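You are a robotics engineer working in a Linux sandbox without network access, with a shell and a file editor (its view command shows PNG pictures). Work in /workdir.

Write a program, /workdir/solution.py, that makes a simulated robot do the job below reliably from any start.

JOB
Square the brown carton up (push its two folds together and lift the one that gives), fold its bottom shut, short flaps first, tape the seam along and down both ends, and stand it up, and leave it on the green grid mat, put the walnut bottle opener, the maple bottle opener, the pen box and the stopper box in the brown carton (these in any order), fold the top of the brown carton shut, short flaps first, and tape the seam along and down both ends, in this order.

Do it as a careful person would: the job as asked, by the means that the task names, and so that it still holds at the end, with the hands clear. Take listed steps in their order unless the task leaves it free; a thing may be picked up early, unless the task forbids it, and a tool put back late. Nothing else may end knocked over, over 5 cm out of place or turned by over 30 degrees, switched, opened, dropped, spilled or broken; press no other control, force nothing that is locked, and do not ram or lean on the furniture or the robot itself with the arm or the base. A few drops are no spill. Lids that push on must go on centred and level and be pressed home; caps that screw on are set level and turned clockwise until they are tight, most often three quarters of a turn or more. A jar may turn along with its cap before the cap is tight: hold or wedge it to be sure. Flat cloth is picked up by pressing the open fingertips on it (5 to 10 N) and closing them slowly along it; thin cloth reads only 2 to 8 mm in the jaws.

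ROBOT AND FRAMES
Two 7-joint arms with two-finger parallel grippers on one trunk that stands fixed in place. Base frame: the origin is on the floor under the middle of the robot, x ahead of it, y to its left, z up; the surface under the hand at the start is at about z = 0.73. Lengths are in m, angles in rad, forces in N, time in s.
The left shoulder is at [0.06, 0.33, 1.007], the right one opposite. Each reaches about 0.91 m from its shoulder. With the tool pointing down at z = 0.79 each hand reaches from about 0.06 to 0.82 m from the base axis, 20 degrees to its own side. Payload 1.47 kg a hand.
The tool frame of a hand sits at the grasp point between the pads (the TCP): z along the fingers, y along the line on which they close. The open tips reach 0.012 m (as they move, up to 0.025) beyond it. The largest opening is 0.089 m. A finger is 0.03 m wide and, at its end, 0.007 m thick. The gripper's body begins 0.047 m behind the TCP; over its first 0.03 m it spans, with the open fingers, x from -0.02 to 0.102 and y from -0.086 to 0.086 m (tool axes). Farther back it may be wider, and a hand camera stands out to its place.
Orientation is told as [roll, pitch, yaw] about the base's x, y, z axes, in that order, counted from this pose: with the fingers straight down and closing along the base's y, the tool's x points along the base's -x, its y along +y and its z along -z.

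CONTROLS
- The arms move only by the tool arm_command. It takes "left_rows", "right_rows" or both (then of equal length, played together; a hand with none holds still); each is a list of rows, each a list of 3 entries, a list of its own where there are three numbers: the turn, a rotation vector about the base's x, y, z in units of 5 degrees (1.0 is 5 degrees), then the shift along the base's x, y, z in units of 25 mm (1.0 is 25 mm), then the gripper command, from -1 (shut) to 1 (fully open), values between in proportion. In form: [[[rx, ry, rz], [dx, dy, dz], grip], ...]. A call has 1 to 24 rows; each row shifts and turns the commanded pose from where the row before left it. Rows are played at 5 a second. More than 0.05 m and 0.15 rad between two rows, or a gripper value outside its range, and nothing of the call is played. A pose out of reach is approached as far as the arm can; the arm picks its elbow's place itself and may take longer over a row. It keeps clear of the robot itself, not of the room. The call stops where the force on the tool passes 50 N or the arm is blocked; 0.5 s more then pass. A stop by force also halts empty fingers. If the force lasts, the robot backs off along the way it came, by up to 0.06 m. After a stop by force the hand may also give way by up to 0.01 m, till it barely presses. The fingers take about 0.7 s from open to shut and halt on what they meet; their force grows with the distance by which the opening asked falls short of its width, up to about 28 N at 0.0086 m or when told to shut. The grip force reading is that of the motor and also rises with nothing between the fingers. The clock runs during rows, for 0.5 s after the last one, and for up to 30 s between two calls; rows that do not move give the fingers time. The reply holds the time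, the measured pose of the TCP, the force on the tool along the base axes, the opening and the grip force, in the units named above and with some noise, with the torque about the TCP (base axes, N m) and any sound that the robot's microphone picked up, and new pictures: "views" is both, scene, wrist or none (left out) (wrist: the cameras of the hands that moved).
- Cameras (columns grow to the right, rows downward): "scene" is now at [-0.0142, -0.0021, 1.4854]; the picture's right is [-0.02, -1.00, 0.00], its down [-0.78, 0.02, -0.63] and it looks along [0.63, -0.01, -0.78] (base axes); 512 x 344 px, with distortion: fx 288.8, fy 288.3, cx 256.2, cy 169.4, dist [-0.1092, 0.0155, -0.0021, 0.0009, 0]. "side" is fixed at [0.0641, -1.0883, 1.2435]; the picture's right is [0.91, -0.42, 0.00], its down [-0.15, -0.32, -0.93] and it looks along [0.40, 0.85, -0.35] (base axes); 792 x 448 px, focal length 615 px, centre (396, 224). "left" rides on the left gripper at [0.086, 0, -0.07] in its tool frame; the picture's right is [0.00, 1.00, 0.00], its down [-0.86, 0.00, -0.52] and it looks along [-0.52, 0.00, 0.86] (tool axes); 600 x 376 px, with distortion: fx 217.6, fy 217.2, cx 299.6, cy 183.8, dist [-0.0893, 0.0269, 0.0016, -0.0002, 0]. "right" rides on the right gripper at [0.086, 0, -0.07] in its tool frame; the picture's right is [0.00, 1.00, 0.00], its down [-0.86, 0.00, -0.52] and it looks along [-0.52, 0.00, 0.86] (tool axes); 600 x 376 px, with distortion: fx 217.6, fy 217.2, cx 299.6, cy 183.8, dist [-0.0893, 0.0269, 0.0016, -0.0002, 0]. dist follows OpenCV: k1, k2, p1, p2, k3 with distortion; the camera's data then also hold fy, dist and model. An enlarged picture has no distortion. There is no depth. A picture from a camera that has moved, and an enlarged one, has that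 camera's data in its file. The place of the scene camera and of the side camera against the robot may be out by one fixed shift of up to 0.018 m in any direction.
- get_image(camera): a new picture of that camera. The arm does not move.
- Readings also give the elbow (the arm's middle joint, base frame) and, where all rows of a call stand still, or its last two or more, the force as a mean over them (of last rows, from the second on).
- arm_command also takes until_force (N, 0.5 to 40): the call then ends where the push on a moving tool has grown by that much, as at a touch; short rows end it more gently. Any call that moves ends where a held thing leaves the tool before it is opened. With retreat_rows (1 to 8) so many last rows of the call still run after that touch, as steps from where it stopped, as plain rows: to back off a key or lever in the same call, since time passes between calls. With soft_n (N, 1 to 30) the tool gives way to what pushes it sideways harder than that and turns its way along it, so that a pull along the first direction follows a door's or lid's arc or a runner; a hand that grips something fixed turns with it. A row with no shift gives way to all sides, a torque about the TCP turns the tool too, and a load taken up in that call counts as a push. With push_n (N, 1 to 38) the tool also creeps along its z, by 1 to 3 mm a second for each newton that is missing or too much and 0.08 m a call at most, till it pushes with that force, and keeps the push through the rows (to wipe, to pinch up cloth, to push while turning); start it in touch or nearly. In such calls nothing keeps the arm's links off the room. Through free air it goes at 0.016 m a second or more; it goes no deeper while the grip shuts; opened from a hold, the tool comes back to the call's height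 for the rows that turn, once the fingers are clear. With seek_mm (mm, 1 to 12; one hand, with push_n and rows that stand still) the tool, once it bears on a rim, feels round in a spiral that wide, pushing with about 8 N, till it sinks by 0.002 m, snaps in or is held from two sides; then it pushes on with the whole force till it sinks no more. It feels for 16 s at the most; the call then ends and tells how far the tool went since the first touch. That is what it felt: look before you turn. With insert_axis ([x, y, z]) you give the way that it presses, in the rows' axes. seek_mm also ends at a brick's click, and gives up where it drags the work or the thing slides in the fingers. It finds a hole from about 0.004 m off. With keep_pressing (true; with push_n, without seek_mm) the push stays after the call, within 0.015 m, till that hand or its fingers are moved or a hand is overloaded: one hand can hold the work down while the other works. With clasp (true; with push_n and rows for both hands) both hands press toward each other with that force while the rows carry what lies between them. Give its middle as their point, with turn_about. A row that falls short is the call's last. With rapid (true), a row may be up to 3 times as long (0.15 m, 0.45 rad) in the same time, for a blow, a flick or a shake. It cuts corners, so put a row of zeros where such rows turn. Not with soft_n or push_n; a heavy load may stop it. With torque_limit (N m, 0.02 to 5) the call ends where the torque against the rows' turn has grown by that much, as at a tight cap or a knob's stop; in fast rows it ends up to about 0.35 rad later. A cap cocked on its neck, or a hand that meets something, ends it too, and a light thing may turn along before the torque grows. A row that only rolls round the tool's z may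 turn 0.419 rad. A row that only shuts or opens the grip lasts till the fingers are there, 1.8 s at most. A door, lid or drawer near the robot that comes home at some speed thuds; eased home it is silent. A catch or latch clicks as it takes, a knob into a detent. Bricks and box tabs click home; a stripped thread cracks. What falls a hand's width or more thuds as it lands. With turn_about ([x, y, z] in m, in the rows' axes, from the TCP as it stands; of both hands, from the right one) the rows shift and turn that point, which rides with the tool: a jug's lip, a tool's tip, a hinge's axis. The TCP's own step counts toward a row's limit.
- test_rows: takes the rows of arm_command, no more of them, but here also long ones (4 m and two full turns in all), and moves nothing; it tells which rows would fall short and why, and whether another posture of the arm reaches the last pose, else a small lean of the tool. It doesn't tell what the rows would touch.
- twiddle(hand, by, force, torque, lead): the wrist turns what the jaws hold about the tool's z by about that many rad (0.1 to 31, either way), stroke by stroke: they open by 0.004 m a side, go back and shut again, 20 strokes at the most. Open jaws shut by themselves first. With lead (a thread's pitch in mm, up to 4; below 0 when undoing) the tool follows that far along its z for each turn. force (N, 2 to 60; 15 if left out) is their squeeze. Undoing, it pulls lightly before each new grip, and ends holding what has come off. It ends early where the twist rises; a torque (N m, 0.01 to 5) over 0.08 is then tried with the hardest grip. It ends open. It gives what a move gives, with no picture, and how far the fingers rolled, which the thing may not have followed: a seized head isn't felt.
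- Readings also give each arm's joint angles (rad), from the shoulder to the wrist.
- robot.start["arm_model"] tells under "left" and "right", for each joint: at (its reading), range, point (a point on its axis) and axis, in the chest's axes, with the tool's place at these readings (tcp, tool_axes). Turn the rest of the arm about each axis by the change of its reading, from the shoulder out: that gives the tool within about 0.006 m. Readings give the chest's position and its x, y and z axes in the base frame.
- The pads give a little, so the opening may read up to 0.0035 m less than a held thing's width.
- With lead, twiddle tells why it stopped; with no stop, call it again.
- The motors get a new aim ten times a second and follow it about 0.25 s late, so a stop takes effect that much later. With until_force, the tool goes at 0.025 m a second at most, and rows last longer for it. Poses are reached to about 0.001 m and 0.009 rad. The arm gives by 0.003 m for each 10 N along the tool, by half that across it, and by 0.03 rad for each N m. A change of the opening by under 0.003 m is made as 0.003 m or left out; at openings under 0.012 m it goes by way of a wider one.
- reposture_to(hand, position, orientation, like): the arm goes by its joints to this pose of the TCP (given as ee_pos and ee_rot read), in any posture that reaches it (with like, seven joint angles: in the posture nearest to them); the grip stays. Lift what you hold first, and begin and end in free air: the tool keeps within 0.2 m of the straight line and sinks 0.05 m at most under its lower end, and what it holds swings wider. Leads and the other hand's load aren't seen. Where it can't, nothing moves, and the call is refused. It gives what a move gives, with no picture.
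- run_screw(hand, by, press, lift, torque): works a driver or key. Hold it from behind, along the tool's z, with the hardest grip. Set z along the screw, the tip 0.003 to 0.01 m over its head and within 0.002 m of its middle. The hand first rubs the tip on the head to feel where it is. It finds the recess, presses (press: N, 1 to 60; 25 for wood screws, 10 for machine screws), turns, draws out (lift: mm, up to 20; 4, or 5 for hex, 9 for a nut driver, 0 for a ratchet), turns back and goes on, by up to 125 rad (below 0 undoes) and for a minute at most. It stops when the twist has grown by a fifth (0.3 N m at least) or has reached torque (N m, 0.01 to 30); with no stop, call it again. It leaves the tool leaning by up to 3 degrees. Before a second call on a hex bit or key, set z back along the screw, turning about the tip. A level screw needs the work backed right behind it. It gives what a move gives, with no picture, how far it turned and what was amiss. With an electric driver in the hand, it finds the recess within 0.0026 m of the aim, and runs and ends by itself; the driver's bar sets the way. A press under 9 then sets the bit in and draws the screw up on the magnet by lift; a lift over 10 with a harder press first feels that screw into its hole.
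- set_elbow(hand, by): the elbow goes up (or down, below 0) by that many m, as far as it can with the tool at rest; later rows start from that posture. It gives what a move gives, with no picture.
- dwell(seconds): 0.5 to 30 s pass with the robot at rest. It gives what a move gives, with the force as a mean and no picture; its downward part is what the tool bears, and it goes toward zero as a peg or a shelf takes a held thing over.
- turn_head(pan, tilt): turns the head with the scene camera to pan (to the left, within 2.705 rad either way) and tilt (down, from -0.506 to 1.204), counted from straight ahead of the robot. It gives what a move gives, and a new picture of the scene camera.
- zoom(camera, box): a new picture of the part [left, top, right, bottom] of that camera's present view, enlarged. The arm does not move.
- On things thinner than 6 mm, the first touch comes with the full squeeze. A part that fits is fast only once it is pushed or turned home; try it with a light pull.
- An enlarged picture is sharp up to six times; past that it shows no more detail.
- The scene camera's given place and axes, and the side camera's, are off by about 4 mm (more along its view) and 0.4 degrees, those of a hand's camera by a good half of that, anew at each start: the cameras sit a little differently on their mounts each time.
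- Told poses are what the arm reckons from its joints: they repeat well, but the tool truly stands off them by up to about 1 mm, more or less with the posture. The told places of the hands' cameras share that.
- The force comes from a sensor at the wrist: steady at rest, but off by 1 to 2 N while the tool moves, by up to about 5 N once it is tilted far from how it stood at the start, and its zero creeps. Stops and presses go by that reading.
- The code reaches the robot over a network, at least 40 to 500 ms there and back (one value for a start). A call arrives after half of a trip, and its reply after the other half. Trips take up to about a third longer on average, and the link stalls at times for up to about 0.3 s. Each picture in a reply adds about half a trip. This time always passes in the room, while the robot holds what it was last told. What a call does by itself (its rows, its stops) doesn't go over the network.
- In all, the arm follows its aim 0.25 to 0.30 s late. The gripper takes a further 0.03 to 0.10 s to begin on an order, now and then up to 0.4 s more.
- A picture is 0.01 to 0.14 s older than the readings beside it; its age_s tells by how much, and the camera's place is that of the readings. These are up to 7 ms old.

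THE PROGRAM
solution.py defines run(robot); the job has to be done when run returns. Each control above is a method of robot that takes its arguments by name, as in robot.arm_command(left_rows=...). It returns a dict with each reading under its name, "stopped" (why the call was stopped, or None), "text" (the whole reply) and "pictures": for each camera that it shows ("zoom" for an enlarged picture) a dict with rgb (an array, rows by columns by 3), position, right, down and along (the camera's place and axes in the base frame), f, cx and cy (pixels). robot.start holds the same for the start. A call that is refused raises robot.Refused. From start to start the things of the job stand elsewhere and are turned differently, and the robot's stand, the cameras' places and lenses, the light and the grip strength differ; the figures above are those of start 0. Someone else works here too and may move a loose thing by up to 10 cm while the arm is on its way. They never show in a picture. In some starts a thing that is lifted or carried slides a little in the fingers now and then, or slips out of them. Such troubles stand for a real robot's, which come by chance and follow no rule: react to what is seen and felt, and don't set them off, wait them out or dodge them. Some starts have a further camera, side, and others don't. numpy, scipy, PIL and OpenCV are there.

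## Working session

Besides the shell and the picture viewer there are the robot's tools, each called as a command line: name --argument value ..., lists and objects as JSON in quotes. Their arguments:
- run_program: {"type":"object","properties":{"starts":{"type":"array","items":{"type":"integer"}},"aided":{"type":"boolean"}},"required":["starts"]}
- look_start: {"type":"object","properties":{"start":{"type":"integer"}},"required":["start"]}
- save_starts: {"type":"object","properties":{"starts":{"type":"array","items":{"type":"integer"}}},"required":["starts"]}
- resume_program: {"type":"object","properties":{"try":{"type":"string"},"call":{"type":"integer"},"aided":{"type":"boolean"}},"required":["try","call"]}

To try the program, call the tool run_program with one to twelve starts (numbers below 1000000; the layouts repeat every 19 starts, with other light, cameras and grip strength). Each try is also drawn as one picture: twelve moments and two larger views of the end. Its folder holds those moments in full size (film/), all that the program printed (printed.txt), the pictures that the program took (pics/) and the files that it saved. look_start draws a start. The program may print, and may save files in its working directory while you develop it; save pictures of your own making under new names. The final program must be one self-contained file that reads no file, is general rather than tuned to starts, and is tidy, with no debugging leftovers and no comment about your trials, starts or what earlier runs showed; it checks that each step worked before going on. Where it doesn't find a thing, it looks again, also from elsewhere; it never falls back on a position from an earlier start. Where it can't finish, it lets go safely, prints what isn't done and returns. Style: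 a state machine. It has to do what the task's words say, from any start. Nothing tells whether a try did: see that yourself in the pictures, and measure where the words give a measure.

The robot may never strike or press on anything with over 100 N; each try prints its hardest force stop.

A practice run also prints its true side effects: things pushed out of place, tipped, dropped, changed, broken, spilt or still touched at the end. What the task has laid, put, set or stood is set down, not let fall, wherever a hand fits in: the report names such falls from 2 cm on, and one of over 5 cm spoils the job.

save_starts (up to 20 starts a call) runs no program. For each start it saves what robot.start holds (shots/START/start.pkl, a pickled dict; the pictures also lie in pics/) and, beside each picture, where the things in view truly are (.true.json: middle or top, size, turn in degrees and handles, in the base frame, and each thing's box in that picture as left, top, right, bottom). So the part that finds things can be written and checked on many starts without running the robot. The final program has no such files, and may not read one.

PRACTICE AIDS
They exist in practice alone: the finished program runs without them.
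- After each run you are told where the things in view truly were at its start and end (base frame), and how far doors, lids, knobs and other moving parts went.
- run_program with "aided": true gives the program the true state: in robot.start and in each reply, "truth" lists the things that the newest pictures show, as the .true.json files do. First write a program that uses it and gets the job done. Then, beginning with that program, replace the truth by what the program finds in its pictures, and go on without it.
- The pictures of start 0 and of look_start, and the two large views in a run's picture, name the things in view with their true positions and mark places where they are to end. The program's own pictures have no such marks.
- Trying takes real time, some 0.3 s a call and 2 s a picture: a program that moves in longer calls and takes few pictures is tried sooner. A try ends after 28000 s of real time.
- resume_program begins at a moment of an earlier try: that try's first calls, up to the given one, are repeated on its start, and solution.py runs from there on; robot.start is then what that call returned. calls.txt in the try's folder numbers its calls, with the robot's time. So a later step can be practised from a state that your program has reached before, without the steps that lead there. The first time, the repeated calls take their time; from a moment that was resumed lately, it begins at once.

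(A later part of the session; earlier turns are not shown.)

```bash
cd /workdir && sed -n 481,950p src/d_job.py
```

```text
    def roller_place(self):
        """Where the roller is, in the numbers that roller() takes."""
        point, axes = self.arms.pose('right')
        gun = self.box.axes.T @ axes @ self.hold.axes.T
        _, along, height = self.box.local(point) - gun @ (self.hold.point - GUN_ROLLER)
        return along, height - TOP, np.arctan2(-gun[1, 0], -gun[2, 0]) / DEG

    def see_hold(self):
        """Takes account of how the gun has shifted in the fingers, unless that is too much to tape with."""
        _, _, deeper, pitch, _ = self.eyes.gun_in_hand() - self.first_seen
        if abs(pitch) > 6.5 or abs(deeper) > 0.008:
            raise Trouble('the tape gun has turned in the fingers')
        trust = pitch ** 2 / (pitch ** 2 + 2 ** 2)
        self.hold = Aim(GUN_GRASP + trust * deeper * EZ, turn(EY, trust * pitch) @ GUN_HOLD)

    def find_gun_below(self, gun):
        grip = gun_grip(gun, *self.lean)
        view = Aim(grip.point + grip.axes @ vec(-0.04, 0, -0.147), grip.axes, WIDEST)
        self.arms.go('right', self.arms.reachable('right', view), step=0.03)
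        return self.eyes.gun(gun, above='right')

    def take_gun(self):
        arms = self.arms
        self.lean = self.least_lean(self.gun)
        if self.lean is None:
            return 'draw_gun'
        above = self.gun_grasp(self.gun, 0.16)
        arms.go('right', Aim(vec(min(above.point[0] - 0.05, 0.6), min(above.point[1], self.box.point[1] - 0.28), 1.05)))
        arms.swing_to('right', above.point, above.axes, POSTURE['gun'])
        gun = self.find_gun_below(self.gun)
        self.lean = self.least_lean(gun)
        if gun_moved(gun, self.gun) and not gun_moved(self.gun, self.gun_home) and self.lean == UPRIGHT:
            self.gun_home = gun
        self.gun = gun
        if self.lean is None:
            return 'draw_gun'
        thick = RESTS[gun.rest].thick
        arms.go('right', self.gun_grasp(gun, 0.12, width=thick + 0.028), self.gun_grasp(gun, 0.06), step=0.02)
        arms.approach(right=[self.gun_grasp(gun)])
        self.done.discard(STEPS[-1])
        arms.grasp('right', GUN, 0.8 * thick, 1.35 * thick)
        if gun.rest != 'plate':
            return 'flip_gun' if gun.rest == 'hub' else 'topple_gun'
        if not self.holding_flaps or self.lean != UPRIGHT or gun_moved(gun, self.gun_home):
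            arms.go('right', self.gun_grasp(gun, 0.02), step=0.005)
            arms.go('right', self.gun_grasp(gun, 0.16), step=0.02)
            return 'put_gun'
        self.first_seen = self.eyes.gun_in_hand()
        return 'lift_gun'

    def draw_gun(self):
        self.arms.park('right')
        self.draw_in('right', GUN, gun_shape(self.gun)[0], 0.13)
        return 'review_gun'

    def flip_gun(self):
        """Turns the gun end over end. It is held by its tail, where its weight makes it swing in the fingers."""
        arms, gun = self.arms, self.gun
        tail = vec(0.4, self.gun_home.point[1], TABLE + GUN_HEIGHT + 0.004)

        def arc(end, ahead, degrees):
            """Where the tail is when it is raised about the nose."""
            return end + 0.28 * ((1 - cos(degrees)) * ahead + sin(degrees) * EZ)

        start = arms.point['right']
        arms.go('right', *(Aim(arc(start, gun.ex, degrees)) for degrees in (15, 30, 45, 60)), Aim(start + 0.33 * EZ), step=0.015)
        arms.swing_to('right', tail + vec(0.06, 0, 0.33), tool(-EZ, EX), POSTURE['park']['right'])
        arms.go('right', Aim(axes=leaning(EX, EX, 50), rows=12), Aim(rows=3), Aim(axes=leaning(EX, -EX, 30), rows=16))
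        arms.go('right', *(Aim(arc(tail, EX, degrees)) for degrees in (60, 45, 30, 15, 3)), step=0.012)
        arms.go('right', Aim(tail - 0.005 * EZ), step=0.003, touch=5)
        arms.release('right', 0.05)
        return 'review_gun'

    def topple_gun(self):
        """Slides the gun, which stands on edge, to where there is room round it, and tips it over onto its plate."""
        arms, gun = self.arms, self.gun
        fall = sin(RESTS[gun.rest].rolled) * gun.ey
        arm, axes = arms.point['right'] - gun.at(0, 0, -GUN_HEIGHT) - 0.024 * fall, arms.axes['right']
        # A handle that points up is brought down on the way; the gun then turns in the fingers.
        arm[2] = min(arm[2], 0.11)

        def tipped(foot, degrees):
            roll = turn(np.cross(EZ, fall), degrees)
            return Aim(foot + roll @ arm, roll @ axes)

        foot = vec(self.mat.point[0] - 0.03, self.gun_home.point[1] - 0.04, TABLE + 0.002) - 0.055 * fall
        foot += arms.reachable('right', tipped(foot, 44)).point - tipped(foot, 44).point
        arms.go('right', *(tipped(foot, degrees) for degrees in range(0, 45, 11)), step=0.01, swing=0.06)
        return 'review_gun'

    def lift_gun(self):
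        """The gun's weight twists it in the fingers most while it is level, so it is tipped on the table and carried so."""
        arms, gun = self.arms, self.gun
        ready, joints = self.gun_ready()
        arms.go('right', *(self.gun_grasp(gun, 0, share * TIPPED) for share in (0.25, 0.5, 0.75, 1)),
                self.gun_grasp(gun, 0.02, TIPPED), step=0.005, swing=0.06)
        keys = np.linspace((*self.gun_grasp(gun, 0.1, TIPPED).point, gun.yaw - 180, gun.yaw - 90),
                           (*(ready.point + vec(0, 0.06, 0.02)), -115, -170), 5)
        arms.go('right', *(Aim(key[:3], leaning(*(turn(EZ, yaw) @ EX for yaw in key[3:]), TIPPED)) for key in keys),
                step=0.015, swing=0.08)
        arms.swing_to('right', ready.point, ready.axes, joints)
        self.see_hold()
        return 'first_end'

    def first_end(self):
        """Sticks the tape to the right end wall and rolls it up that wall and onto the seam."""
        arms, box = self.arms, self.box
        wall = -END - ROLLER_RADIUS
        arms.go('right', self.roller(wall - 0.08, 0, -40), self.roller(wall - 0.03, -0.03, -40), step=0.03)
        self.see_hold()
        self.press_flaps()
        arms.go('right', self.roller(wall - 0.008, -TAIL, -40), step=0.01, rest=3)
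        free = arms.force('right')
        along = wall - 0.008 + arms.press('right', box.ey, 5.2, free, 900, 0.03)
        edge = along - 0.006
        arms.heard('rip')
        for over, tilt in ((-0.032, -37), (-0.02, -33), (-0.008, -28)):
            arms.go('right', self.roller(along, over, tilt), step=0.004, rest=2)
            along += arms.press('right', box.ey, 5.2, free, 900, 0.008)
        arms.go('right', self.roller(along - 0.001, -0.002, -25), self.roller(edge + 0.0025, 0.009, -20),
                self.roller(edge + 0.005, 0.018, -10), self.roller(edge + 0.03, 0.018, 10), step=0.005, swing=0.1, rest=3)
        if not arms.heard('rip'):
            raise Trouble('the tape did not stick to the end wall')
        self.free['right'] = arms.force('right')
        ride = 0.018 - arms.press('right', -EZ, 5.5, self.free['right'], 3000, 0.016)
        longer = (self.roller_place()[1] - ROLLER_RADIUS) / cos(10)
        self.hold = Aim(self.hold.point - longer * EX, self.hold.axes)
        self.ride, self.far = ride - longer * cos(10), edge + longer * sin(40) - 2 * wall
        arms.go('right', self.roller(-0.04, self.ride, 10), step=0.005)
        return 'seam'

    def seam(self):
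        """The left hand makes way, and the roller goes along the seam, kept pressing."""
        arms, box = self.arms, self.box
        self.holding_flaps = False
        arms.shift('left', 0.025 * EZ, step=0.005)
        arms.go('left', Aim(box.at(0, 0.25, 0.17)), Aim(box.at(0, 0.35, 0.3), width=0.045))
        arms.swing_to('left', ASIDE, leaning(-box.ey, box.ey, 10), POSTURE['aside'])
        for leg in np.split(np.linspace((-0.04, 10), (self.far - 0.022, 65), 16)[1:], 3):
            arms.go('right', *(self.roller(along, self.ride - 0.002 * sin(tilt) ** 2, tilt) for along, tilt in leg), step=0.009, rest=2)
            self.ride -= arms.press('right', -EZ, 5.2, self.free['right'], 1500, 0.01)
        return 'last_end'

    def last_end(self):
        """The left hand holds the carton down by its middle, since the roller is about to push it sideways."""
        arms, box = self.arms, self.box
        back = unit(box.ey - box.ex)
        axes = leaning(-back, back, 17)
        tips = box.at(0, 0, TOP) - axes @ vec(-FINGER_HALF, 0, tip_reach(0.045))
        arms.go('left', Aim(box.at(0, 0.2, 0.31), axes), Aim(box.at(0, 0.07, 0.21)), Aim(tips + 0.05 * EZ), Aim(tips + 0.004 * EZ), rest=3)
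        arms.press('left', -EZ, 13, arms.force('left'), 1500, 0.028)
        return 'down_end'

    def down_end(self):
        """Rolls the tape over the edge and down the left end wall, and tips the gun till its blade cuts."""
        arms, box, far = self.arms, self.box, self.far
        arms.go('right', self.roller(far - 0.012, self.ride - 0.002, 66), self.roller(far - 0.004, 0.004, 67),
                self.roller(far - 0.001, -0.003, 68), self.roller(far - 0.001, -0.01, 70), step=0.003, rest=3)
        wall = far - 0.001 - arms.press('right', -box.ey, 5.2, self.free['right'], 900, 0.016)
        sag = -0.01 - self.roller_place()[1]
        arms.go('right', self.roller(wall, sag - TAIL, 70), step=0.005, rest=2)
        arms.heard('snap')
        for tilt in (50, 41, 37, 32, 27):
            arms.go('right', self.roller(wall + max(0.0015, 0.0273 * sin(66 - tilt) - 0.012), sag - TAIL, tilt), swing=0.06, rest=2)
            if arms.heard('snap'):
                return 'leave_seam'
        raise Trouble('no cut was heard')

    def leave_seam(self):
        """Takes the gun off the carton, then the left hand unless it holds the flaps, and the gun back the way it came."""
        arms, box = self.arms, self.box
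        along, over, tilt = self.roller_place()
        if over < 0.025:
            along += np.sign(along) * np.interp(abs(along), [HALF_LONG - 0.01, END], [0, 0.025])
            tilt = 60 if along > 0.1 else tilt
            arms.go('right', self.roller(along, over + 0.004, tilt), step=0.01)
        if not self.holding_flaps and arms.point['left'][2] < box.point[2] + 0.2:
            arms.shift('left', 0.03 * EZ, step=0.01)
            arms.go('left', Aim(box.at(0, 0.07, 0.21)), Aim(box.at(0, 0.2, 0.31)), Aim(ASIDE))
        way_back = [key for key in ((0.05, 0.07, 40), (-0.1, 0.07, 0), (-0.24, 0.04, -30)) if key[0] < along]
        arms.go('right', self.roller(along, max(over, 0.03), tilt), *(self.roller(*key) for key in way_back), self.gun_ready()[0])
        return 'put_gun' if 'right' in arms.loads else 'review_gun'

    def put_gun(self):
        arms, home = self.arms, self.gun_home
        tip = TIPPED if self.lean == UPRIGHT else 0
        above = self.gun_grasp(home, 0.18, tip)
        arms.swing_to('right', above.point, above.axes, POSTURE['tipped'])
        arms.go('right', self.gun_grasp(home, 0.03, tip), step=0.02)
        arms.go('right', *(self.gun_grasp(home, 0.006, share * tip) for share in (1, 0.75, 0.5, 0.25, 0)), step=0.008, swing=0.08, rest=2)
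        arms.go('right', self.gun_grasp(home, -0.002), step=0.003, touch=7)
        arms.release('right', 0.05)
        arms.go('right', self.gun_grasp(home, 0.07), step=0.02)
        self.gun = self.find_gun_below(home)
        if self.holding_flaps or gun_moved(self.gun, home):
            return 'take_gun'
        self.done.add(STEPS[-1])
        arms.go('right', self.gun_grasp(home, 0.25))
        return 'check_tape'

    def check_tape(self):
        """Looks at the seam and at both end walls; where tape is missing, another strip is laid."""
        arms = self.arms
        box = self.see_carton(SHUT)
        shares = []
        for hand in HANDS:
            out = SIDE[hand] * box.ey
            arms.swing_to(hand, box.at(0, SIDE[hand] * 0.19, 0.15), leaning(out, out - 0.5 * box.ex, 28), POSTURE['fold'][hand])
            arms.go(hand, Aim(width=WIDEST))
            shares += self.eyes.tape_shares(box, hand)
        arms.move(**{hand: [Aim(box.at(0, SIDE[hand] * 0.27, 0.19))] for hand in HANDS})
        if min(shares) < 0.8:
            print('the tape does not cover the seam and both ends')
            arms.park(*HANDS)
            return 'shut'
        self.done.add('fold and tape its ' + ('top' if self.upright else 'bottom'))
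        return 'finish' if self.upright else 'turn_over'

    # -- standing the carton up

    def clasp(self, place, roll, gap):
        """Both hands' fingertips at the end walls of the carton, which is rolled about its length."""
        aims, rolled = {}, turn(place.ey, roll)
        for hand, level in zip(HANDS, (110, 40)):
            pitch = np.interp(roll, [0, level, 180], [22, 0, -54])
            out = SIDE[hand] * place.ey
            axes = rolled @ tool(-cos(pitch) * out - sin(pitch) * EZ, EZ)
            away = END + FINGER_HALF * abs(sin(pitch)) + gap
            over = -0.01 + np.sign(pitch) * FINGER_HALF * (1 - cos(pitch))
            aims[hand] = Aim(place.point + away * out + over * rolled[:, 2] - tip_reach(0.06) * axes[:, 2], axes, 0.06)
        return aims

    def carry(self, box, keys):
        """Clasps the carton, carries it through some places and rolls, sets it down at the last and lets go."""
        arms = self.arms

        def both(*poses):
            aims = [self.clasp(*pose) for pose in poses]
            return {hand: [aim[hand] for aim in aims] for hand in HANDS}

        for hand, aim in self.clasp(box, 0, 0.06).items():
            arms.swing_to(hand, aim.point + 0.1 * EZ, aim.axes, POSTURE['clasp'][hand])
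        arms.move(step=0.025, rest=2, **both((box, 0, 0.05), (box, 0, 0.008)))
        free = {hand: arms.force(hand) for hand in HANDS}
        for gap in np.arange(-0.002, -0.016, -0.002):
            arms.move(step=0.004, rest=2, **both((box, 0, gap)))
            if min(SIDE[hand] * box.ey @ (arms.force(hand) - free[hand]) for hand in HANDS) > 7:
                break
        else:
            raise Trouble('the carton was not between the hands')
        goal, roll = keys[-1]
        keys = [(Place(*box.at(0, 0, 0.025), box.yaw), 0), *keys[:-1], (Place(*goal.at(0, 0, 0.03), goal.yaw), roll)]
        arms.move(step=0.015, swing=0.1, **both(*((*key, gap) for key in keys)))
        arms.move(step=0.005, **both((Place(*goal.at(0, 0, 0.001), goal.yaw), roll, gap)))
        arms.move(step=0.003, **both((goal, roll, 0.01)))
        arms.move(**{hand: [Aim(aim.point + 0.02 * EZ), Aim(aim.point + 0.22 * EZ)] for hand, aim in self.clasp(goal, roll, 0.04).items()})
        self.box = self.work = goal

    def turn_over(self):
        work = self.work_place(0.042, TABLE + HALF_HIGH + 0.002)
        air = Place(work.point[0] - 0.03, work.point[1], 0.92, work.yaw)
        self.carry(self.see_carton(SHUT), [(air, roll) for roll in range(10, 181, 10)] + [(work, 180)])
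        self.upright = True
        self.arms.park(*HANDS)
        self.see_carton(OPEN)
        self.done.add('stand it up on the mat')
        return 'seek_good'

    # -- filling

    def grip_on(self, name, place, way, pitch, roll):
        """The left hand's pose round a good, with its camera toward one of the good's ends."""
        good = GOODS[name]
        _, wide, high = good.size
        ahead = way * place.ex
        axes = turn(ahead, roll) @ leaning(ahead, -ahead, pitch)
        lowest = max(0.003, high - 0.02 - 0.03 * sin(pitch) - wide * abs(sin(roll)))
        level = lowest + FINGER_HALF * sin(pitch) + (wide / 2 + 0.007) * abs(sin(roll))
        tips = vec(*place.point[:2], TABLE + level) + good.offset * ahead
        return Aim(tips - tip_reach(wide) * axes[:, 2], axes, wide + 0.022)

    def room_at_carton(self, aim):
        """The gap between the standing carton and a hand in a pose."""
        half = aim.width / 2 + 0.0415
        corners = vec(*([x, y, -0.06] for x in (-0.02, 0.02) for y in (-half, half)),
                      [0.102, 0.025, -0.07], [0.102, -0.025, -0.07], [-0.0625, 0, -0.115], [0, 0.052, -0.12], [0, -0.052, -0.12])
        seen = np.abs(self.box.local(aim.point + corners @ aim.axes.T)[:, :2]) - (HALF_WIDE, HALF_LONG)
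        return seen.max(axis=1).min() - 0.005

    def best_grip(self, name, place, pitches, rolls):
        """The way, pitch and roll of the plainest grip that the arm reaches, or None."""
        back = self.arms.homeward('left', place.point)

        def merit(choice):
            aim = self.grip_on(name, place, *choice)
            if self.arms.spare_reach('left', aim) < 0.005 or choice[0] * place.ex @ back > cos(35):
                return -np.inf
            return (1000 * min(self.room_at_carton(aim), 0.012) + 100 * min(self.arms.spare_reach('left', aim), 0.04)
                    - 0.5 * abs(choice[2]) - 0.1 * choice[1] - choice[0] * place.ex @ back)

        choice = max(product((1, -1), pitches, rolls), key=merit)
        return None if merit(choice) == -np.inf else choice

    def pick(self):
        arms, name = self.arms, self.waiting[0]
        place = self.goods[name]
        choice = self.best_grip(name, place, [GOODS[name].pitch], (0, 7, -7))
        direct = choice is not None and (place is self.spot or self.room_at_carton(self.grip_on(name, place, *choice)) > 0)
        if not direct:
            choice = self.best_grip(name, place, (15, 25, 35, 45), (0, 7, -7, 14, -14))
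        if choice is None:
            return 'draw_good'
        grip = self.grip_on(name, place, *choice)
        arms.swing_to('left', arms.over('left', grip), grip.axes, POSTURE['fill'])
        arms.go('left', Aim(grip.point - 0.12 * grip.axes[:, 2], width=grip.width))
        seen = self.eyes.good(name, place, above='left')
        self.goods[name] = Place(*seen.point, place.yaw + (seen.yaw - place.yaw + 90) % 180 - 90)
        if apart(seen, place) > 0.02:
            arms.go('left', Aim(arms.over('left', grip)))
            return 'pick'
        place = self.goods[name]
        grip = self.grip_on(name, place, *choice)
        arms.go('left', Aim(grip.point - 0.06 * grip.axes[:, 2], grip.axes), step=0.02)
        arms.approach(left=[grip])
        arms.grasp('left', name, 0.017, 0.052)
        self.held = grip.axes.T @ (vec(*place.point[:2], TABLE) - grip.point)
        self.spot = self.spot or place
        self.choice = choice
        arms.go('left', Aim(grip.point + 0.03 * EZ - 0.01 * grip.axes[:, 2]), Aim(arms.over('left', grip)), step=0.025)
        return 'stow' if direct and not self.on_edge() else 'fetch'

    def draw_good(self):
        name = self.waiting[0]
        self.draw_in('left', name, good_shape(name, self.goods[name])[0], 0.06)
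        return 'seek_good'

    def on_edge(self):
        """Whether the fingers hold a flat good by its faces."""
        return self.arms.width('left') < 0.031

    def hub(self):
        """A point in free air beside the carton."""
        return vec(self.box.point[0] - 0.03, self.box.point[1] + 0.33, 1.02)

    def set_down(self, point, slack):
        """Lowers the good to a point, and lets go where it touches unless that is too far above."""
        arms = self.arms
        for touch in (2.5, 4):
            arms.go('left', Aim(rows=2))
            arms.go('left', Aim(point - 0.008 * EZ), step=0.003, touch=touch)
            if arms.point['left'][2] - point[2] < 0.008:
                break
        if arms.point['left'][2] - point[2] > slack:
            raise Trouble(f'the {self.waiting[0]} met something on its way down')
        arms.release('left', arms.width('left') + 0.009)

    def fetch(self):
        """Lays a good where the first one lay, within easy reach. One that is on edge is tilted, so that it lies down."""
        arms, name = self.arms, self.waiting[0]
        way, pitch, _ = self.choice
        place = Place(*self.spot.point, self.spot.yaw + (0 if way * self.spot.ex @ vec(0.9, -0.4, 0) > 0 else 180))
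        level, *tilted = (self.grip_on(name, place, way, pitch, roll) for roll in (0, 45, -45))
        grip = max(tilted, key=self.room_at_carton) if self.on_edge() else level
        arms.swing_to('left', arms.over('left', level), level.axes, POSTURE['fill'])
        arms.go('left', Aim(grip.point + 0.08 * EZ), Aim(grip.point + 0.04 * EZ, grip.axes), step=0.025)
        self.set_down(grip.point, 0.05)
        arms.go('left', Aim(grip.point - 0.06 * grip.axes[:, 2]), Aim(arms.over('left', level), level.axes), step=0.025)
        self.goods[name] = self.spot = place
        return 'pick' if apart(self.box, self.work) < 0.03 else 'review_carton'

    def in_carton(self, pitch, roll=0.0, yaw=0.0):
        """The left hand's axes in the carton, where it fits with its camera toward the right end."""
        return turn(EZ, yaw) @ turn(self.box.ey, roll) @ leaning(-self.box.ey, self.box.ey, pitch)

    def to_hub(self):
        self.arms.swing_to('left', self.hub(), self.in_carton(30), POSTURE['fill'])
        return self.see_carton(OPEN)

    def look_in(self):
        self.arms.go('left', Aim(self.box.at(0, 0.03, 0.205), self.in_carton(30), WIDEST, rows=4))
        return self.eyes.contents(self.box)

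    @contextmanager
    def reaching_in(self, goal, pitch):
        """Takes the left hand down between the flaps to a pose, and out again whatever happens there."""
        arms, box = self.arms, self.box
        along = min(0.02, box.local(goal.point)[1])
        way_in = [Aim(box.at(0, along, 0.205), self.in_carton(30), goal.width),
                  Aim(box.at(0, along, 0.105), self.in_carton(max(17, pitch))), Aim(goal.point, goal.axes)]
        arms.go('left', Aim(box.at(0, 0.02, 0.245), way_in[0].axes), way_in[0], rest=2)
        try:
            if arms.go('left', *way_in[1:], step=0.008, swing=0.04, touch=5):
                raise Trouble('the left hand met something on its way into the carton')
            yield
        finally:
            way_out = [aim for aim in way_in[:0:-1] if aim.point[2] > arms.point['left'][2]]
            arms.go('left', *way_out, Aim(way_in[0].point, way_in[0].axes), step=0.015, swing=0.06)

    def seek_good(self):
        """Looks for the present good: in the carton, where it may have fallen, and then on the table."""
        name = self.waiting[0]
        self.to_hub()
        contents = self.look_in()
        self.fallen = None if self.contents is None else newcomer(self.contents, contents)
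        if self.fallen and self.visits[self.stage('retrieve')] < 3:
            return 'retrieve'
        if self.fallen:
            print(f'the {self.waiting.pop(0)} stays in the carton as it fell')
            return self.go_on(contents)
        self.go_on(contents)
        self.arms.park('left')
        self.goods[name] = self.find_good(name)
        return 'pick'

    def go_on(self, contents):
        self.contents = contents
        self.arms.go('left', Aim(self.hub()))
        if self.waiting:
            return 'pick'
        self.arms.park('left')
        return 'short_flaps'

    def stow(self):
        """Lays the good in its berth: the stopper box on the floor at one end, the others on each other at the other."""
        name, box = self.waiting[0], self.to_hub()
        good = GOODS[name]
        under = sum(other.size[2] for key, other in GOODS.items()
                    if key not in self.waiting and other.berth[1] * good.berth[1] > 0)
        level = -HALF_HIGH + 1.5 * BOARD + under + good.size[1] / 2 * abs(sin(good.roll))
        berth = self.in_carton(good.pitch, good.roll, BERTH_YAW)
        down = box.at(*good.berth, level) - berth @ self.held
        with self.reaching_in(Aim(down + 0.03 * EZ, berth), good.pitch):
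            self.set_down(down, 0.02)
            self.arms.shift('left', -0.012 * berth[:, 2], step=0.015)
        contents = self.look_in()
        if not newcomer(self.contents, contents):
            raise Trouble(f'the {name} is not to be seen in the carton')
        self.done.add(f'put the {self.waiting.pop(0)} in')
        return self.go_on(contents)

    def retrieve(self):
        """Takes out a good that has fallen into the carton, so that it can be laid in. Its height is felt for."""
        arms, name, box, fallen = self.arms, self.waiting[0], self.box, self.fallen
        x, y, _ = fallen.point + (np.clip(fallen.point[1], -0.04, 0.04) - fallen.point[1]) * fallen.ey
        pitch, yaw = np.interp(y, [-0.03, 0.04], [25, 0]), np.clip(fallen.yaw, -30, 30)
        axes = min((self.in_carton(pitch, roll, yaw) for roll in range(-20, 21)), key=lambda axes: abs(x - 0.09 * axes[:, 2] @ box.ex))
        with self.reaching_in(Aim(box.at(x, y, 0.06) - tip_reach(0) * axes[:, 2], axes, 0), pitch):
            if not arms.shift('left', -0.1 * EZ, step=0.005, touch=3):
                raise Trouble(f'the {name} was not felt')
            top = arms.point['left']
            arms.go('left', Aim(top + 0.012 * EZ), Aim(width=0.051, rows=5))
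            arms.go('left', Aim(top - 0.02 * EZ), step=0.004, touch=6)
            arms.grasp('left', name, 0.017, 0.05)
        self.choice = 1, pitch, 0
        arms.go('left', Aim(self.hub()))
        return 'fetch'

    def finish(self):
        self.arms.park(*HANDS)
        print('The job is done.')
        return 'stop'


def run(robot):
    job, state = Job(robot), 'survey'
    while state != 'stop':
        state = job.step(state)
```

```bash
cd /workdir && cat tools/vv.py tools/rv.py; cat dev.py
```

```text
"""replay saved looks: vv.py [-d] files"""
import sys,glob,time; sys.path.insert(0,'/workdir/tools')
from v0 import *
def mk(rec):
    v=View(rec['camera'],rec['picture'],rec['balls'],rec['white']); v.correct(rec['fault']); return v
def shape_of(name,p,more=(0,0,0,0)):
    if name in GOODS: return good_shape(name,p),name
    if name==GUN: return gun_shape(p),GUN
    return {'flat':lambda:lying_shape(Place(*p.point,p.yaw,2)),'opened':lambda:lying_shape(p),'standing':lambda:standing_shape(p,more)}[name.split()[0]](),'carton'
def flaps_of(T,up):
    k='top' if up else 'bottom'; return [T.get(f'brown carton {w} {k} flap',{}).get('now',0) for w in (('back','left','front','right') if up else ('front','left','back','right'))]
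if __name__=='__main__':
    ims=[]
    for f in sys.argv[2:]:
        d=pickle.load(open(f,'rb')); v=mk(d['views'][-1]); p=d['true'] or d['guess']
        ims.append(crop(v,*shape_of(d['name'],p,flaps_of(d['truth'],p.point[2]<0.8)),size=int(sys.argv[1]),pad=20))
    cv2.imwrite('/workdir/tmp/m.png',np.hstack(ims))
"""re-run the finders on saved looks: rv.py files"""
import sys; sys.path.insert(0,'/workdir/tools')
from vv import *
def rerun(f):
    d=pickle.load(open(f,'rb')); e=M.Eyes(None,None); V=[mk(r) for r in d['views']]; n=d['name']; g=d['guess']; t=d['true']; got=[]
    e.views=lambda *a:[(lambda v=v:v) for v in V]; loc=e.locate
    def locate(*a):
        r=loc(*a); got.append(r); return r
    e.locate=locate; t0=time.time(); first=int(f.split('/')[-1][1:4])<20
    try:
        if n in GOODS: e.good(n,g,(.27,.27) if first else (.12,.12))
        elif n==GUN: e.gun(g,(.18,.16) if first else (.12,.12))
        elif n=='flat carton': e.flat_carton(g)
        elif n=='opened carton': e.lying_carton(g)
        else:
            fl=flaps_of(d['truth'],g.point[2]<0.8); e.standing_carton(g,SHUT if min(fl)>70 else (37,50,37,50) if max(fl)>25 else OPEN)
    except Trouble: pass
    r=got[-1]; o='none' if r is None else f"q{r.score:.2f} {np.round(r.more).astype(int).tolist()} "+(f"at {np.round(r.place.point[:2],3)} {r.place.yaw:.0f}" if t is None else f"err {np.round((r.place.point-t.point)[:2]*1000,1)} {(r.place.yaw-t.yaw+90)%180-90:.1f} sh{t.shear:.0f}")
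    print(f[5:-4],V[0].camera[0],o,f'{time.time()-t0:.1f}s')
if __name__=='__main__':
    for f in sys.argv[1:]: rerun(f)
"""development harness: logging, truth, state save/restore"""
import sys,os,pickle,json,time,traceback; sys.path.insert(0,'/workdir')
import numpy as np, main as M, lib
from main import *
M.Place.rest='plate'
np.set_printoptions(precision=4,suppress=True,linewidth=220)
CAMS=pickle.load(open('/workdir/shots/0/start.pkl','rb'))
LO,HI=np.array(CAMS['arm_model']['left']['range']).T
SHOWQ=False
class Spy:
    """wraps the robot: counts calls, keeps the truth, logs"""
    def __init__(s,robot,n0=0):
        s._r=robot; s.start=robot.start; s.Refused=robot.Refused; s.n=n0; s.truth={}; s.seen=set(); s.last=robot.start; s.note(robot.start); s.showq=SHOWQ; s.at={}; s.job=None; s.goods=True; s.prev=None; s.log=open('log.txt','w')
    def note(s,r):
        if r.get('truth'): s.seen={t['name'] for t in r['truth']}
        for t in r.get('truth') or []: s.truth[t['name']]=t
        if 'left_ee_pos' in r: s.last=r
    def moved(s):
        """loose things that changed place, and the place of held things in the hand"""
        o=''; job=s.job
        for n in(*GOODS,'red tape gun','green grid mat'):
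            if n not in s.seen: continue
            t=s.truth[n]; p=np.array(t.get('centre',t.get('top'))); hand=None
            for h,(name,_) in (job.arms.loads.items() if job else()):
                if name in n: hand=h
            if hand:
                R=Rotation.from_euler('xyz',s.last[hand+'_ee_rot']).as_matrix()@HAND_DOWN; p=R.T@(p-s.last[hand+'_ee_pos'])
            k=(hand,p,t['yaw']); old=s.at.get(n)
            if old is None or old[0]!=hand or np.linalg.norm(old[1]-p)>(0.003 if hand else 0.005) or (not hand and abs((old[2]-k[2]+90)%180-90)>4):
                s.at[n]=k
                if old: o+=f" [{n.split()[-2] if 'gun' in n else n[:3]} {'in' if hand else 'at'} {np.round(p*1000).astype(int).tolist()}{'' if hand else ' y%.0f t%s'%(t['yaw'],t.get('tilt'))}]"
        return o
    def rol(s):
        J=s.job; t=s.truth.get('red tape gun')
        if not(J and J.hold and 'right' in J.arms.loads and getattr(J,'now','') in('first_end','down_end')): return ''
        old=J.arms.reading; J.arms.reading=s.last; a=J.roller_place(); p,R=J.arms.pose('right'); J.arms.reading=old; o=f' rol {a[0]*1e3:.1f} {a[1]*1e3:.1f} {a[2]:.0f}'
        if 'red tape gun' in s.seen:
            c=np.array(t['centre']); z=-R[:,2]; e=c-np.array(t['handles'][0]); e=unit(e); z=unit(z-e*(z@e)); x=turn(z,-np.degrees(np.arctan2(0.0173,0.0933)))@e; y=np.cross(z,x)
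            q=J.box.local(c+0.1432*x-0.051*y); o+=f' true {q[1]*1e3:.1f} {(q[2]-TOP)*1e3:.1f} x{q[0]*1e3:.1f}'
        return o
    def ang(s):
        T=s.truth
        if 'brown carton' not in T: return ''
        a=' '.join(''.join(w[0] for w in n.split()[2:])[:2]+'%d'%t['now']+('' if n in s.seen else '?') for n,t in sorted(T.items()) if 'now' in t and t['now'] and not n.endswith(('back wall','right wall')) and abs(t['now'])>2.5)
        if s.goods and T['brown carton']['centre'][2]<0.79 and 'pen box' in T:
            c=T['brown carton']; B=Place(*c['centre'],c['yaw']+90)
            for n in GOODS:
                d=B.axes.T@(np.array(T[n]['centre'])-B.at(-0.077,0,-0.05))
                if abs(d[0])<0.08 and abs(d[1])<0.12 and n in s.seen: a+=f" {n[:3]}{np.round(d*1000).astype(int).tolist()}/{(T[n]['yaw']-B.yaw+45)%90-45:.0f}/{T[n].get('tilt')}"
        c=T['brown carton']; a+=' c%s y%s t%s'%(c['centre'],c['yaw'],c['tilt']); k=a.replace('?',''); same=k==getattr(s,'prev',None); s.prev=k; return '' if same else a
    def __getattr__(s,name):
        f=getattr(s._r,name)
        def call(**k):
            s.n+=1
            try: r=f(**k)
            except s.Refused as e:
                print(s.n,name,'REFUSED',e,file=s.log,flush=True); raise
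            s.note(r)
            if name in('arm_command','reposture_to','set_elbow'):
                fr=sys._getframe(1)
                while fr.f_back and not isinstance(fr.f_locals.get('self'),M.Job) and fr.f_code.co_filename.endswith('main.py'): fr=fr.f_back
                o=f"{s.n} {fr.f_code.co_name}:{fr.f_lineno} t{r['clock']:.0f}"
                for h in HANDS:
                    if not(h+'_rows' in k or k.get('hand')==h):
                        if np.linalg.norm(r[h+'_ft_force'])>3: o+=f" {h[0]}{np.linalg.norm(r[h+'_ft_force']):.0f}N"
                    else:
                        q=np.array(r[h+'_joint angles']); m=np.minimum(q-LO,HI-q)
                        o+=f" {h[0].upper()}{np.round(r[h+'_ee_pos'],3).tolist()} F{np.round(r[h+'_ft_force'],1).tolist()} w{r[h+'_gripper_width']*1000:.0f}".replace(', ',' ')
                        if m.min()<0.25: o+=f' !J{m.argmin()+1}={q[m.argmin()]:.2f}'
                        if (name=='reposture_to' and k.get('hand')==h) or (s.showq and h+'_rows' in k): o+=(' q'+str(np.round(q,1).tolist())+' e'+str(np.round(r[h+'_elbow'],2).tolist())).replace(', ',' ')
                ex=[l[:260] if 'reach' in l else l[:90] for l in r['text'].split('\n') if l and not l.startswith(('clock','left_','right_','chest','head','left joints','right joints','stops so far'))]
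                print(o+s.rol(),s.ang()+s.moved(),*ex,file=s.log,flush=True)
            return r
        return call
def tplace(t,flip=False):
    yaw=t['yaw']+(90 if t['size'][1]>t['size'][0] else 0)
    return Place(*t['centre'],yaw)
def true_place(T,name):
    try:
        if name in GOODS: return tplace(T[name])
        if name==GUN: return Place(*T['red tape gun']['centre'],T['red tape gun']['yaw'])
        t=T['brown carton']; sh=T['brown carton left wall']['now']
        if name!='standing carton': return Place(*t['centre'][:2],TABLE,t['yaw']+90,sh)
        l,r=(np.array(T[f'brown carton {h} wall']['centre']) for h in HANDS)
        if (l-r)[1]<0: l,r=r,l
        d=l-r; return Place(*(l+r)/2,np.degrees(np.arctan2(d[1],d[0]))-90,sh)
    except KeyError: return None
RealEyes=M.Eyes
class TruthEyes(RealEyes):
    """the real eyes, with every look saved and compared with the truth"""
    def view(s,camera,picture):
        v=RealEyes.view(s,camera,picture); v.rec=dict(camera=camera,picture=picture,balls=s.arms.balls(camera),white=v.white,fault=s.faults[camera]); s.recs=getattr(s,'recs',[])+[v.rec]; return v
    def peek(s,name,hands,shape=None):
        s.recs=[]
        for h in hands: s.glance(h)
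        if shape is not None: s.zoom(np.vstack(shape)*(1,1,0)+(0,0,s.arms.point['right'][2]-0.05),0.08)
        pickle.dump(dict(name=name,views=s.recs,truth=s.robot.truth,box=s.robot.job.box,pose={h:s.arms.pose(h) for h in HANDS},reading={k:v for k,v in s.arms.reading.items() if k!='pictures'}),open(f'p{s.robot.n:03d}_{name}.pkl','wb')); s.recs=[]
    def gun_in_hand(s):
        s.recs=[]; n=None
        try: n=RealEyes.gun_in_hand(s); return n
        finally:
            t=s.robot.truth.get('red tape gun'); p,R=s.arms.pose('right'); o=''
            if t: c=R.T@(np.array(t['centre'])-p); e=R.T@(np.array(t['handles'][0])-p)-c; o=f"true {np.round(c*1000,1)} {np.degrees(np.arctan2(e[2],e[0])):.1f}"
            print('   hold',None if n is None else np.round(n*[1e3,1e3,1e3,1,1],1),o,file=s.robot.log,flush=True)
            pickle.dump(dict(views=s.recs,truth=s.robot.truth,pose={h:s.arms.pose(h) for h in HANDS}),open(f'p{s.robot.n:03d}_gun.pkl','wb')); s.recs=[]
    def tape_shares(s,box,hand):
        s.recs=[]; r=RealEyes.tape_shares(s,box,hand); print('   tape',hand,np.round(r,2),file=s.robot.log,flush=True)
        pickle.dump(dict(views=s.recs,truth=s.robot.truth,box=box),open(f'p{s.robot.n:03d}_tape.pkl','wb')); s.recs=[]; return r
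    def contents(s,box):
        s.recs=[]; r=RealEyes.contents(s,box); pickle.dump(dict(views=s.recs,truth=s.robot.truth,box=box,map=r),open(f'p{s.robot.n:03d}_inside.pkl','wb')); s.recs=[]; return r
    def calibrate(s,views):
        m=RealEyes.calibrate(s,views); t=s.robot.truth.get('green grid mat'); pickle.dump(dict(views=s.recs,truth=s.robot.truth),open('v_cal.pkl','wb')); s.recs=[]
        print('   cal',np.round((m.point-t['top'])[:2]*1000,1) if t else m.point,round(m.yaw,2),{c[0]:np.round(f*1000,1).tolist() for c,f in s.faults.items()},file=s.robot.log); return m
    def seek(s,name,views,guess,*a,**k):
        r=None; s.recs=[]; s.shares=[]
        try: r=RealEyes.seek(s,name,views,guess,*a,**k); return r
        finally:
            t=true_place(s.robot.truth,name); pickle.dump(dict(name=name,views=s.recs,guess=guess,true=t,truth=s.robot.truth,got=r),open(f'v{s.robot.n:03d}_{name.split()[0]}.pkl','wb'))
            o='none' if r is None else f"n{r.score} {np.round(r.form).astype(int).tolist()} "+(f"at {np.round(r.place.point[:2],3)} {r.place.yaw:.0f}" if t is None else f"err {np.round((r.place.point-t.point)[:2]*1000,1)} {(r.place.yaw-t.yaw+90)%180-90:.1f} sh{t.shear:.0f}")
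            print('   see',name,s.recs[-1]['camera'] if s.recs else '',len(s.recs),'q'+'/'.join('%.0f'%(100*q) for q in s.shares),o,file=s.robot.log,flush=True); s.recs=[]
def snap(job,name,pt=None,rad=0.2,cam='side'):
    pt=job.box.point+0.04*EZ if pt is None else pt
    c=CAMS['pictures'][cam]; u=lib.proj(c,pt); d=(pt-c['position'])@c['along']; k=c['f']*rad/d; H,W=c['rgb'].shape[:2]
    try: lib.save(job.robot.zoom(camera=cam,box=[int(b) for b in(max(0,u[0]-k*W/H),max(0,u[1]-k),min(W,u[0]+k*W/H),min(H,u[1]+k))])['pictures']['zoom'],name)
    except job.robot.Refused: pass
SKIP=('robot','arms','eyes')
def drive(robot,resume=None,state='survey',until='stop',truth=True,snaps=True,after=None,force=None,patch=None):
    mem=pickle.load(open(resume,'rb')) if resume else None
    spy=Spy(robot,mem['n'] if mem else 0)
    M.Eyes=TruthEyes
    if mem: spy.start=dict(mem['start'],**{k:v for k,v in robot.start.items() if k!='pictures'}); spy.start.update({k:v for k,v in mem['reading'].items() if k not in robot.start})
    job=spy.job=M.Job(spy)
    if mem:
        job.__dict__.update(mem['job']); job.arms.point,job.arms.axes,job.arms.opening,job.arms.loads=mem['arms']; state=mem['state']; spy.truth={**mem['truth'],**spy.truth}
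        job.eyes.__dict__.update(mem.get('eyes',{})); state=force or state; job.__dict__.update(patch or {})
    t0=time.time(); said=[]; M.print=lambda *a:print(*a,file=spy.log) if a[0].startswith('   ') else (said.append(a),print('!!',*a),print('!!',*a,file=spy.log))
    try:
        while True:
            pickle.dump(dict(n=spy.n,state=state,job={k:v for k,v in job.__dict__.items() if k not in SKIP},arms=(job.arms.point,job.arms.axes,job.arms.opening,job.arms.loads),truth=spy.truth,
                eyes={k:v for k,v in job.eyes.__dict__.items() if k not in('robot','r','arms','recs')},
                reading={k:v for k,v in job.arms.reading.items() if k!='pictures'},start={k:v for k,v in spy.start.items() if k!='pictures'}),open(f'm{spy.n:03d}_{state}.pkl','wb'))
            if state in(until,'stop'): break
            print(f'{spy.n}:{state}',end=' '); print('==',state,file=spy.log)
            old=job.now=state; nf=len(said); state=job.step(state)
            if (snaps or len(said)>nf and state!='stop') and job.box is not None: snap(job,f's{spy.n:03d}_{old}')
        if after: after(job)
    except Trouble as e:
        print('TROUBLE',e); print('TROUBLE',e,file=spy.log); snap(job,'s999',job.mat.point+0.15*EZ,0.3)
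    except Exception: traceback.print_exc(file=sys.stdout)
    spy.log.close(); print('real',round(time.time()-t0))
    return job
```

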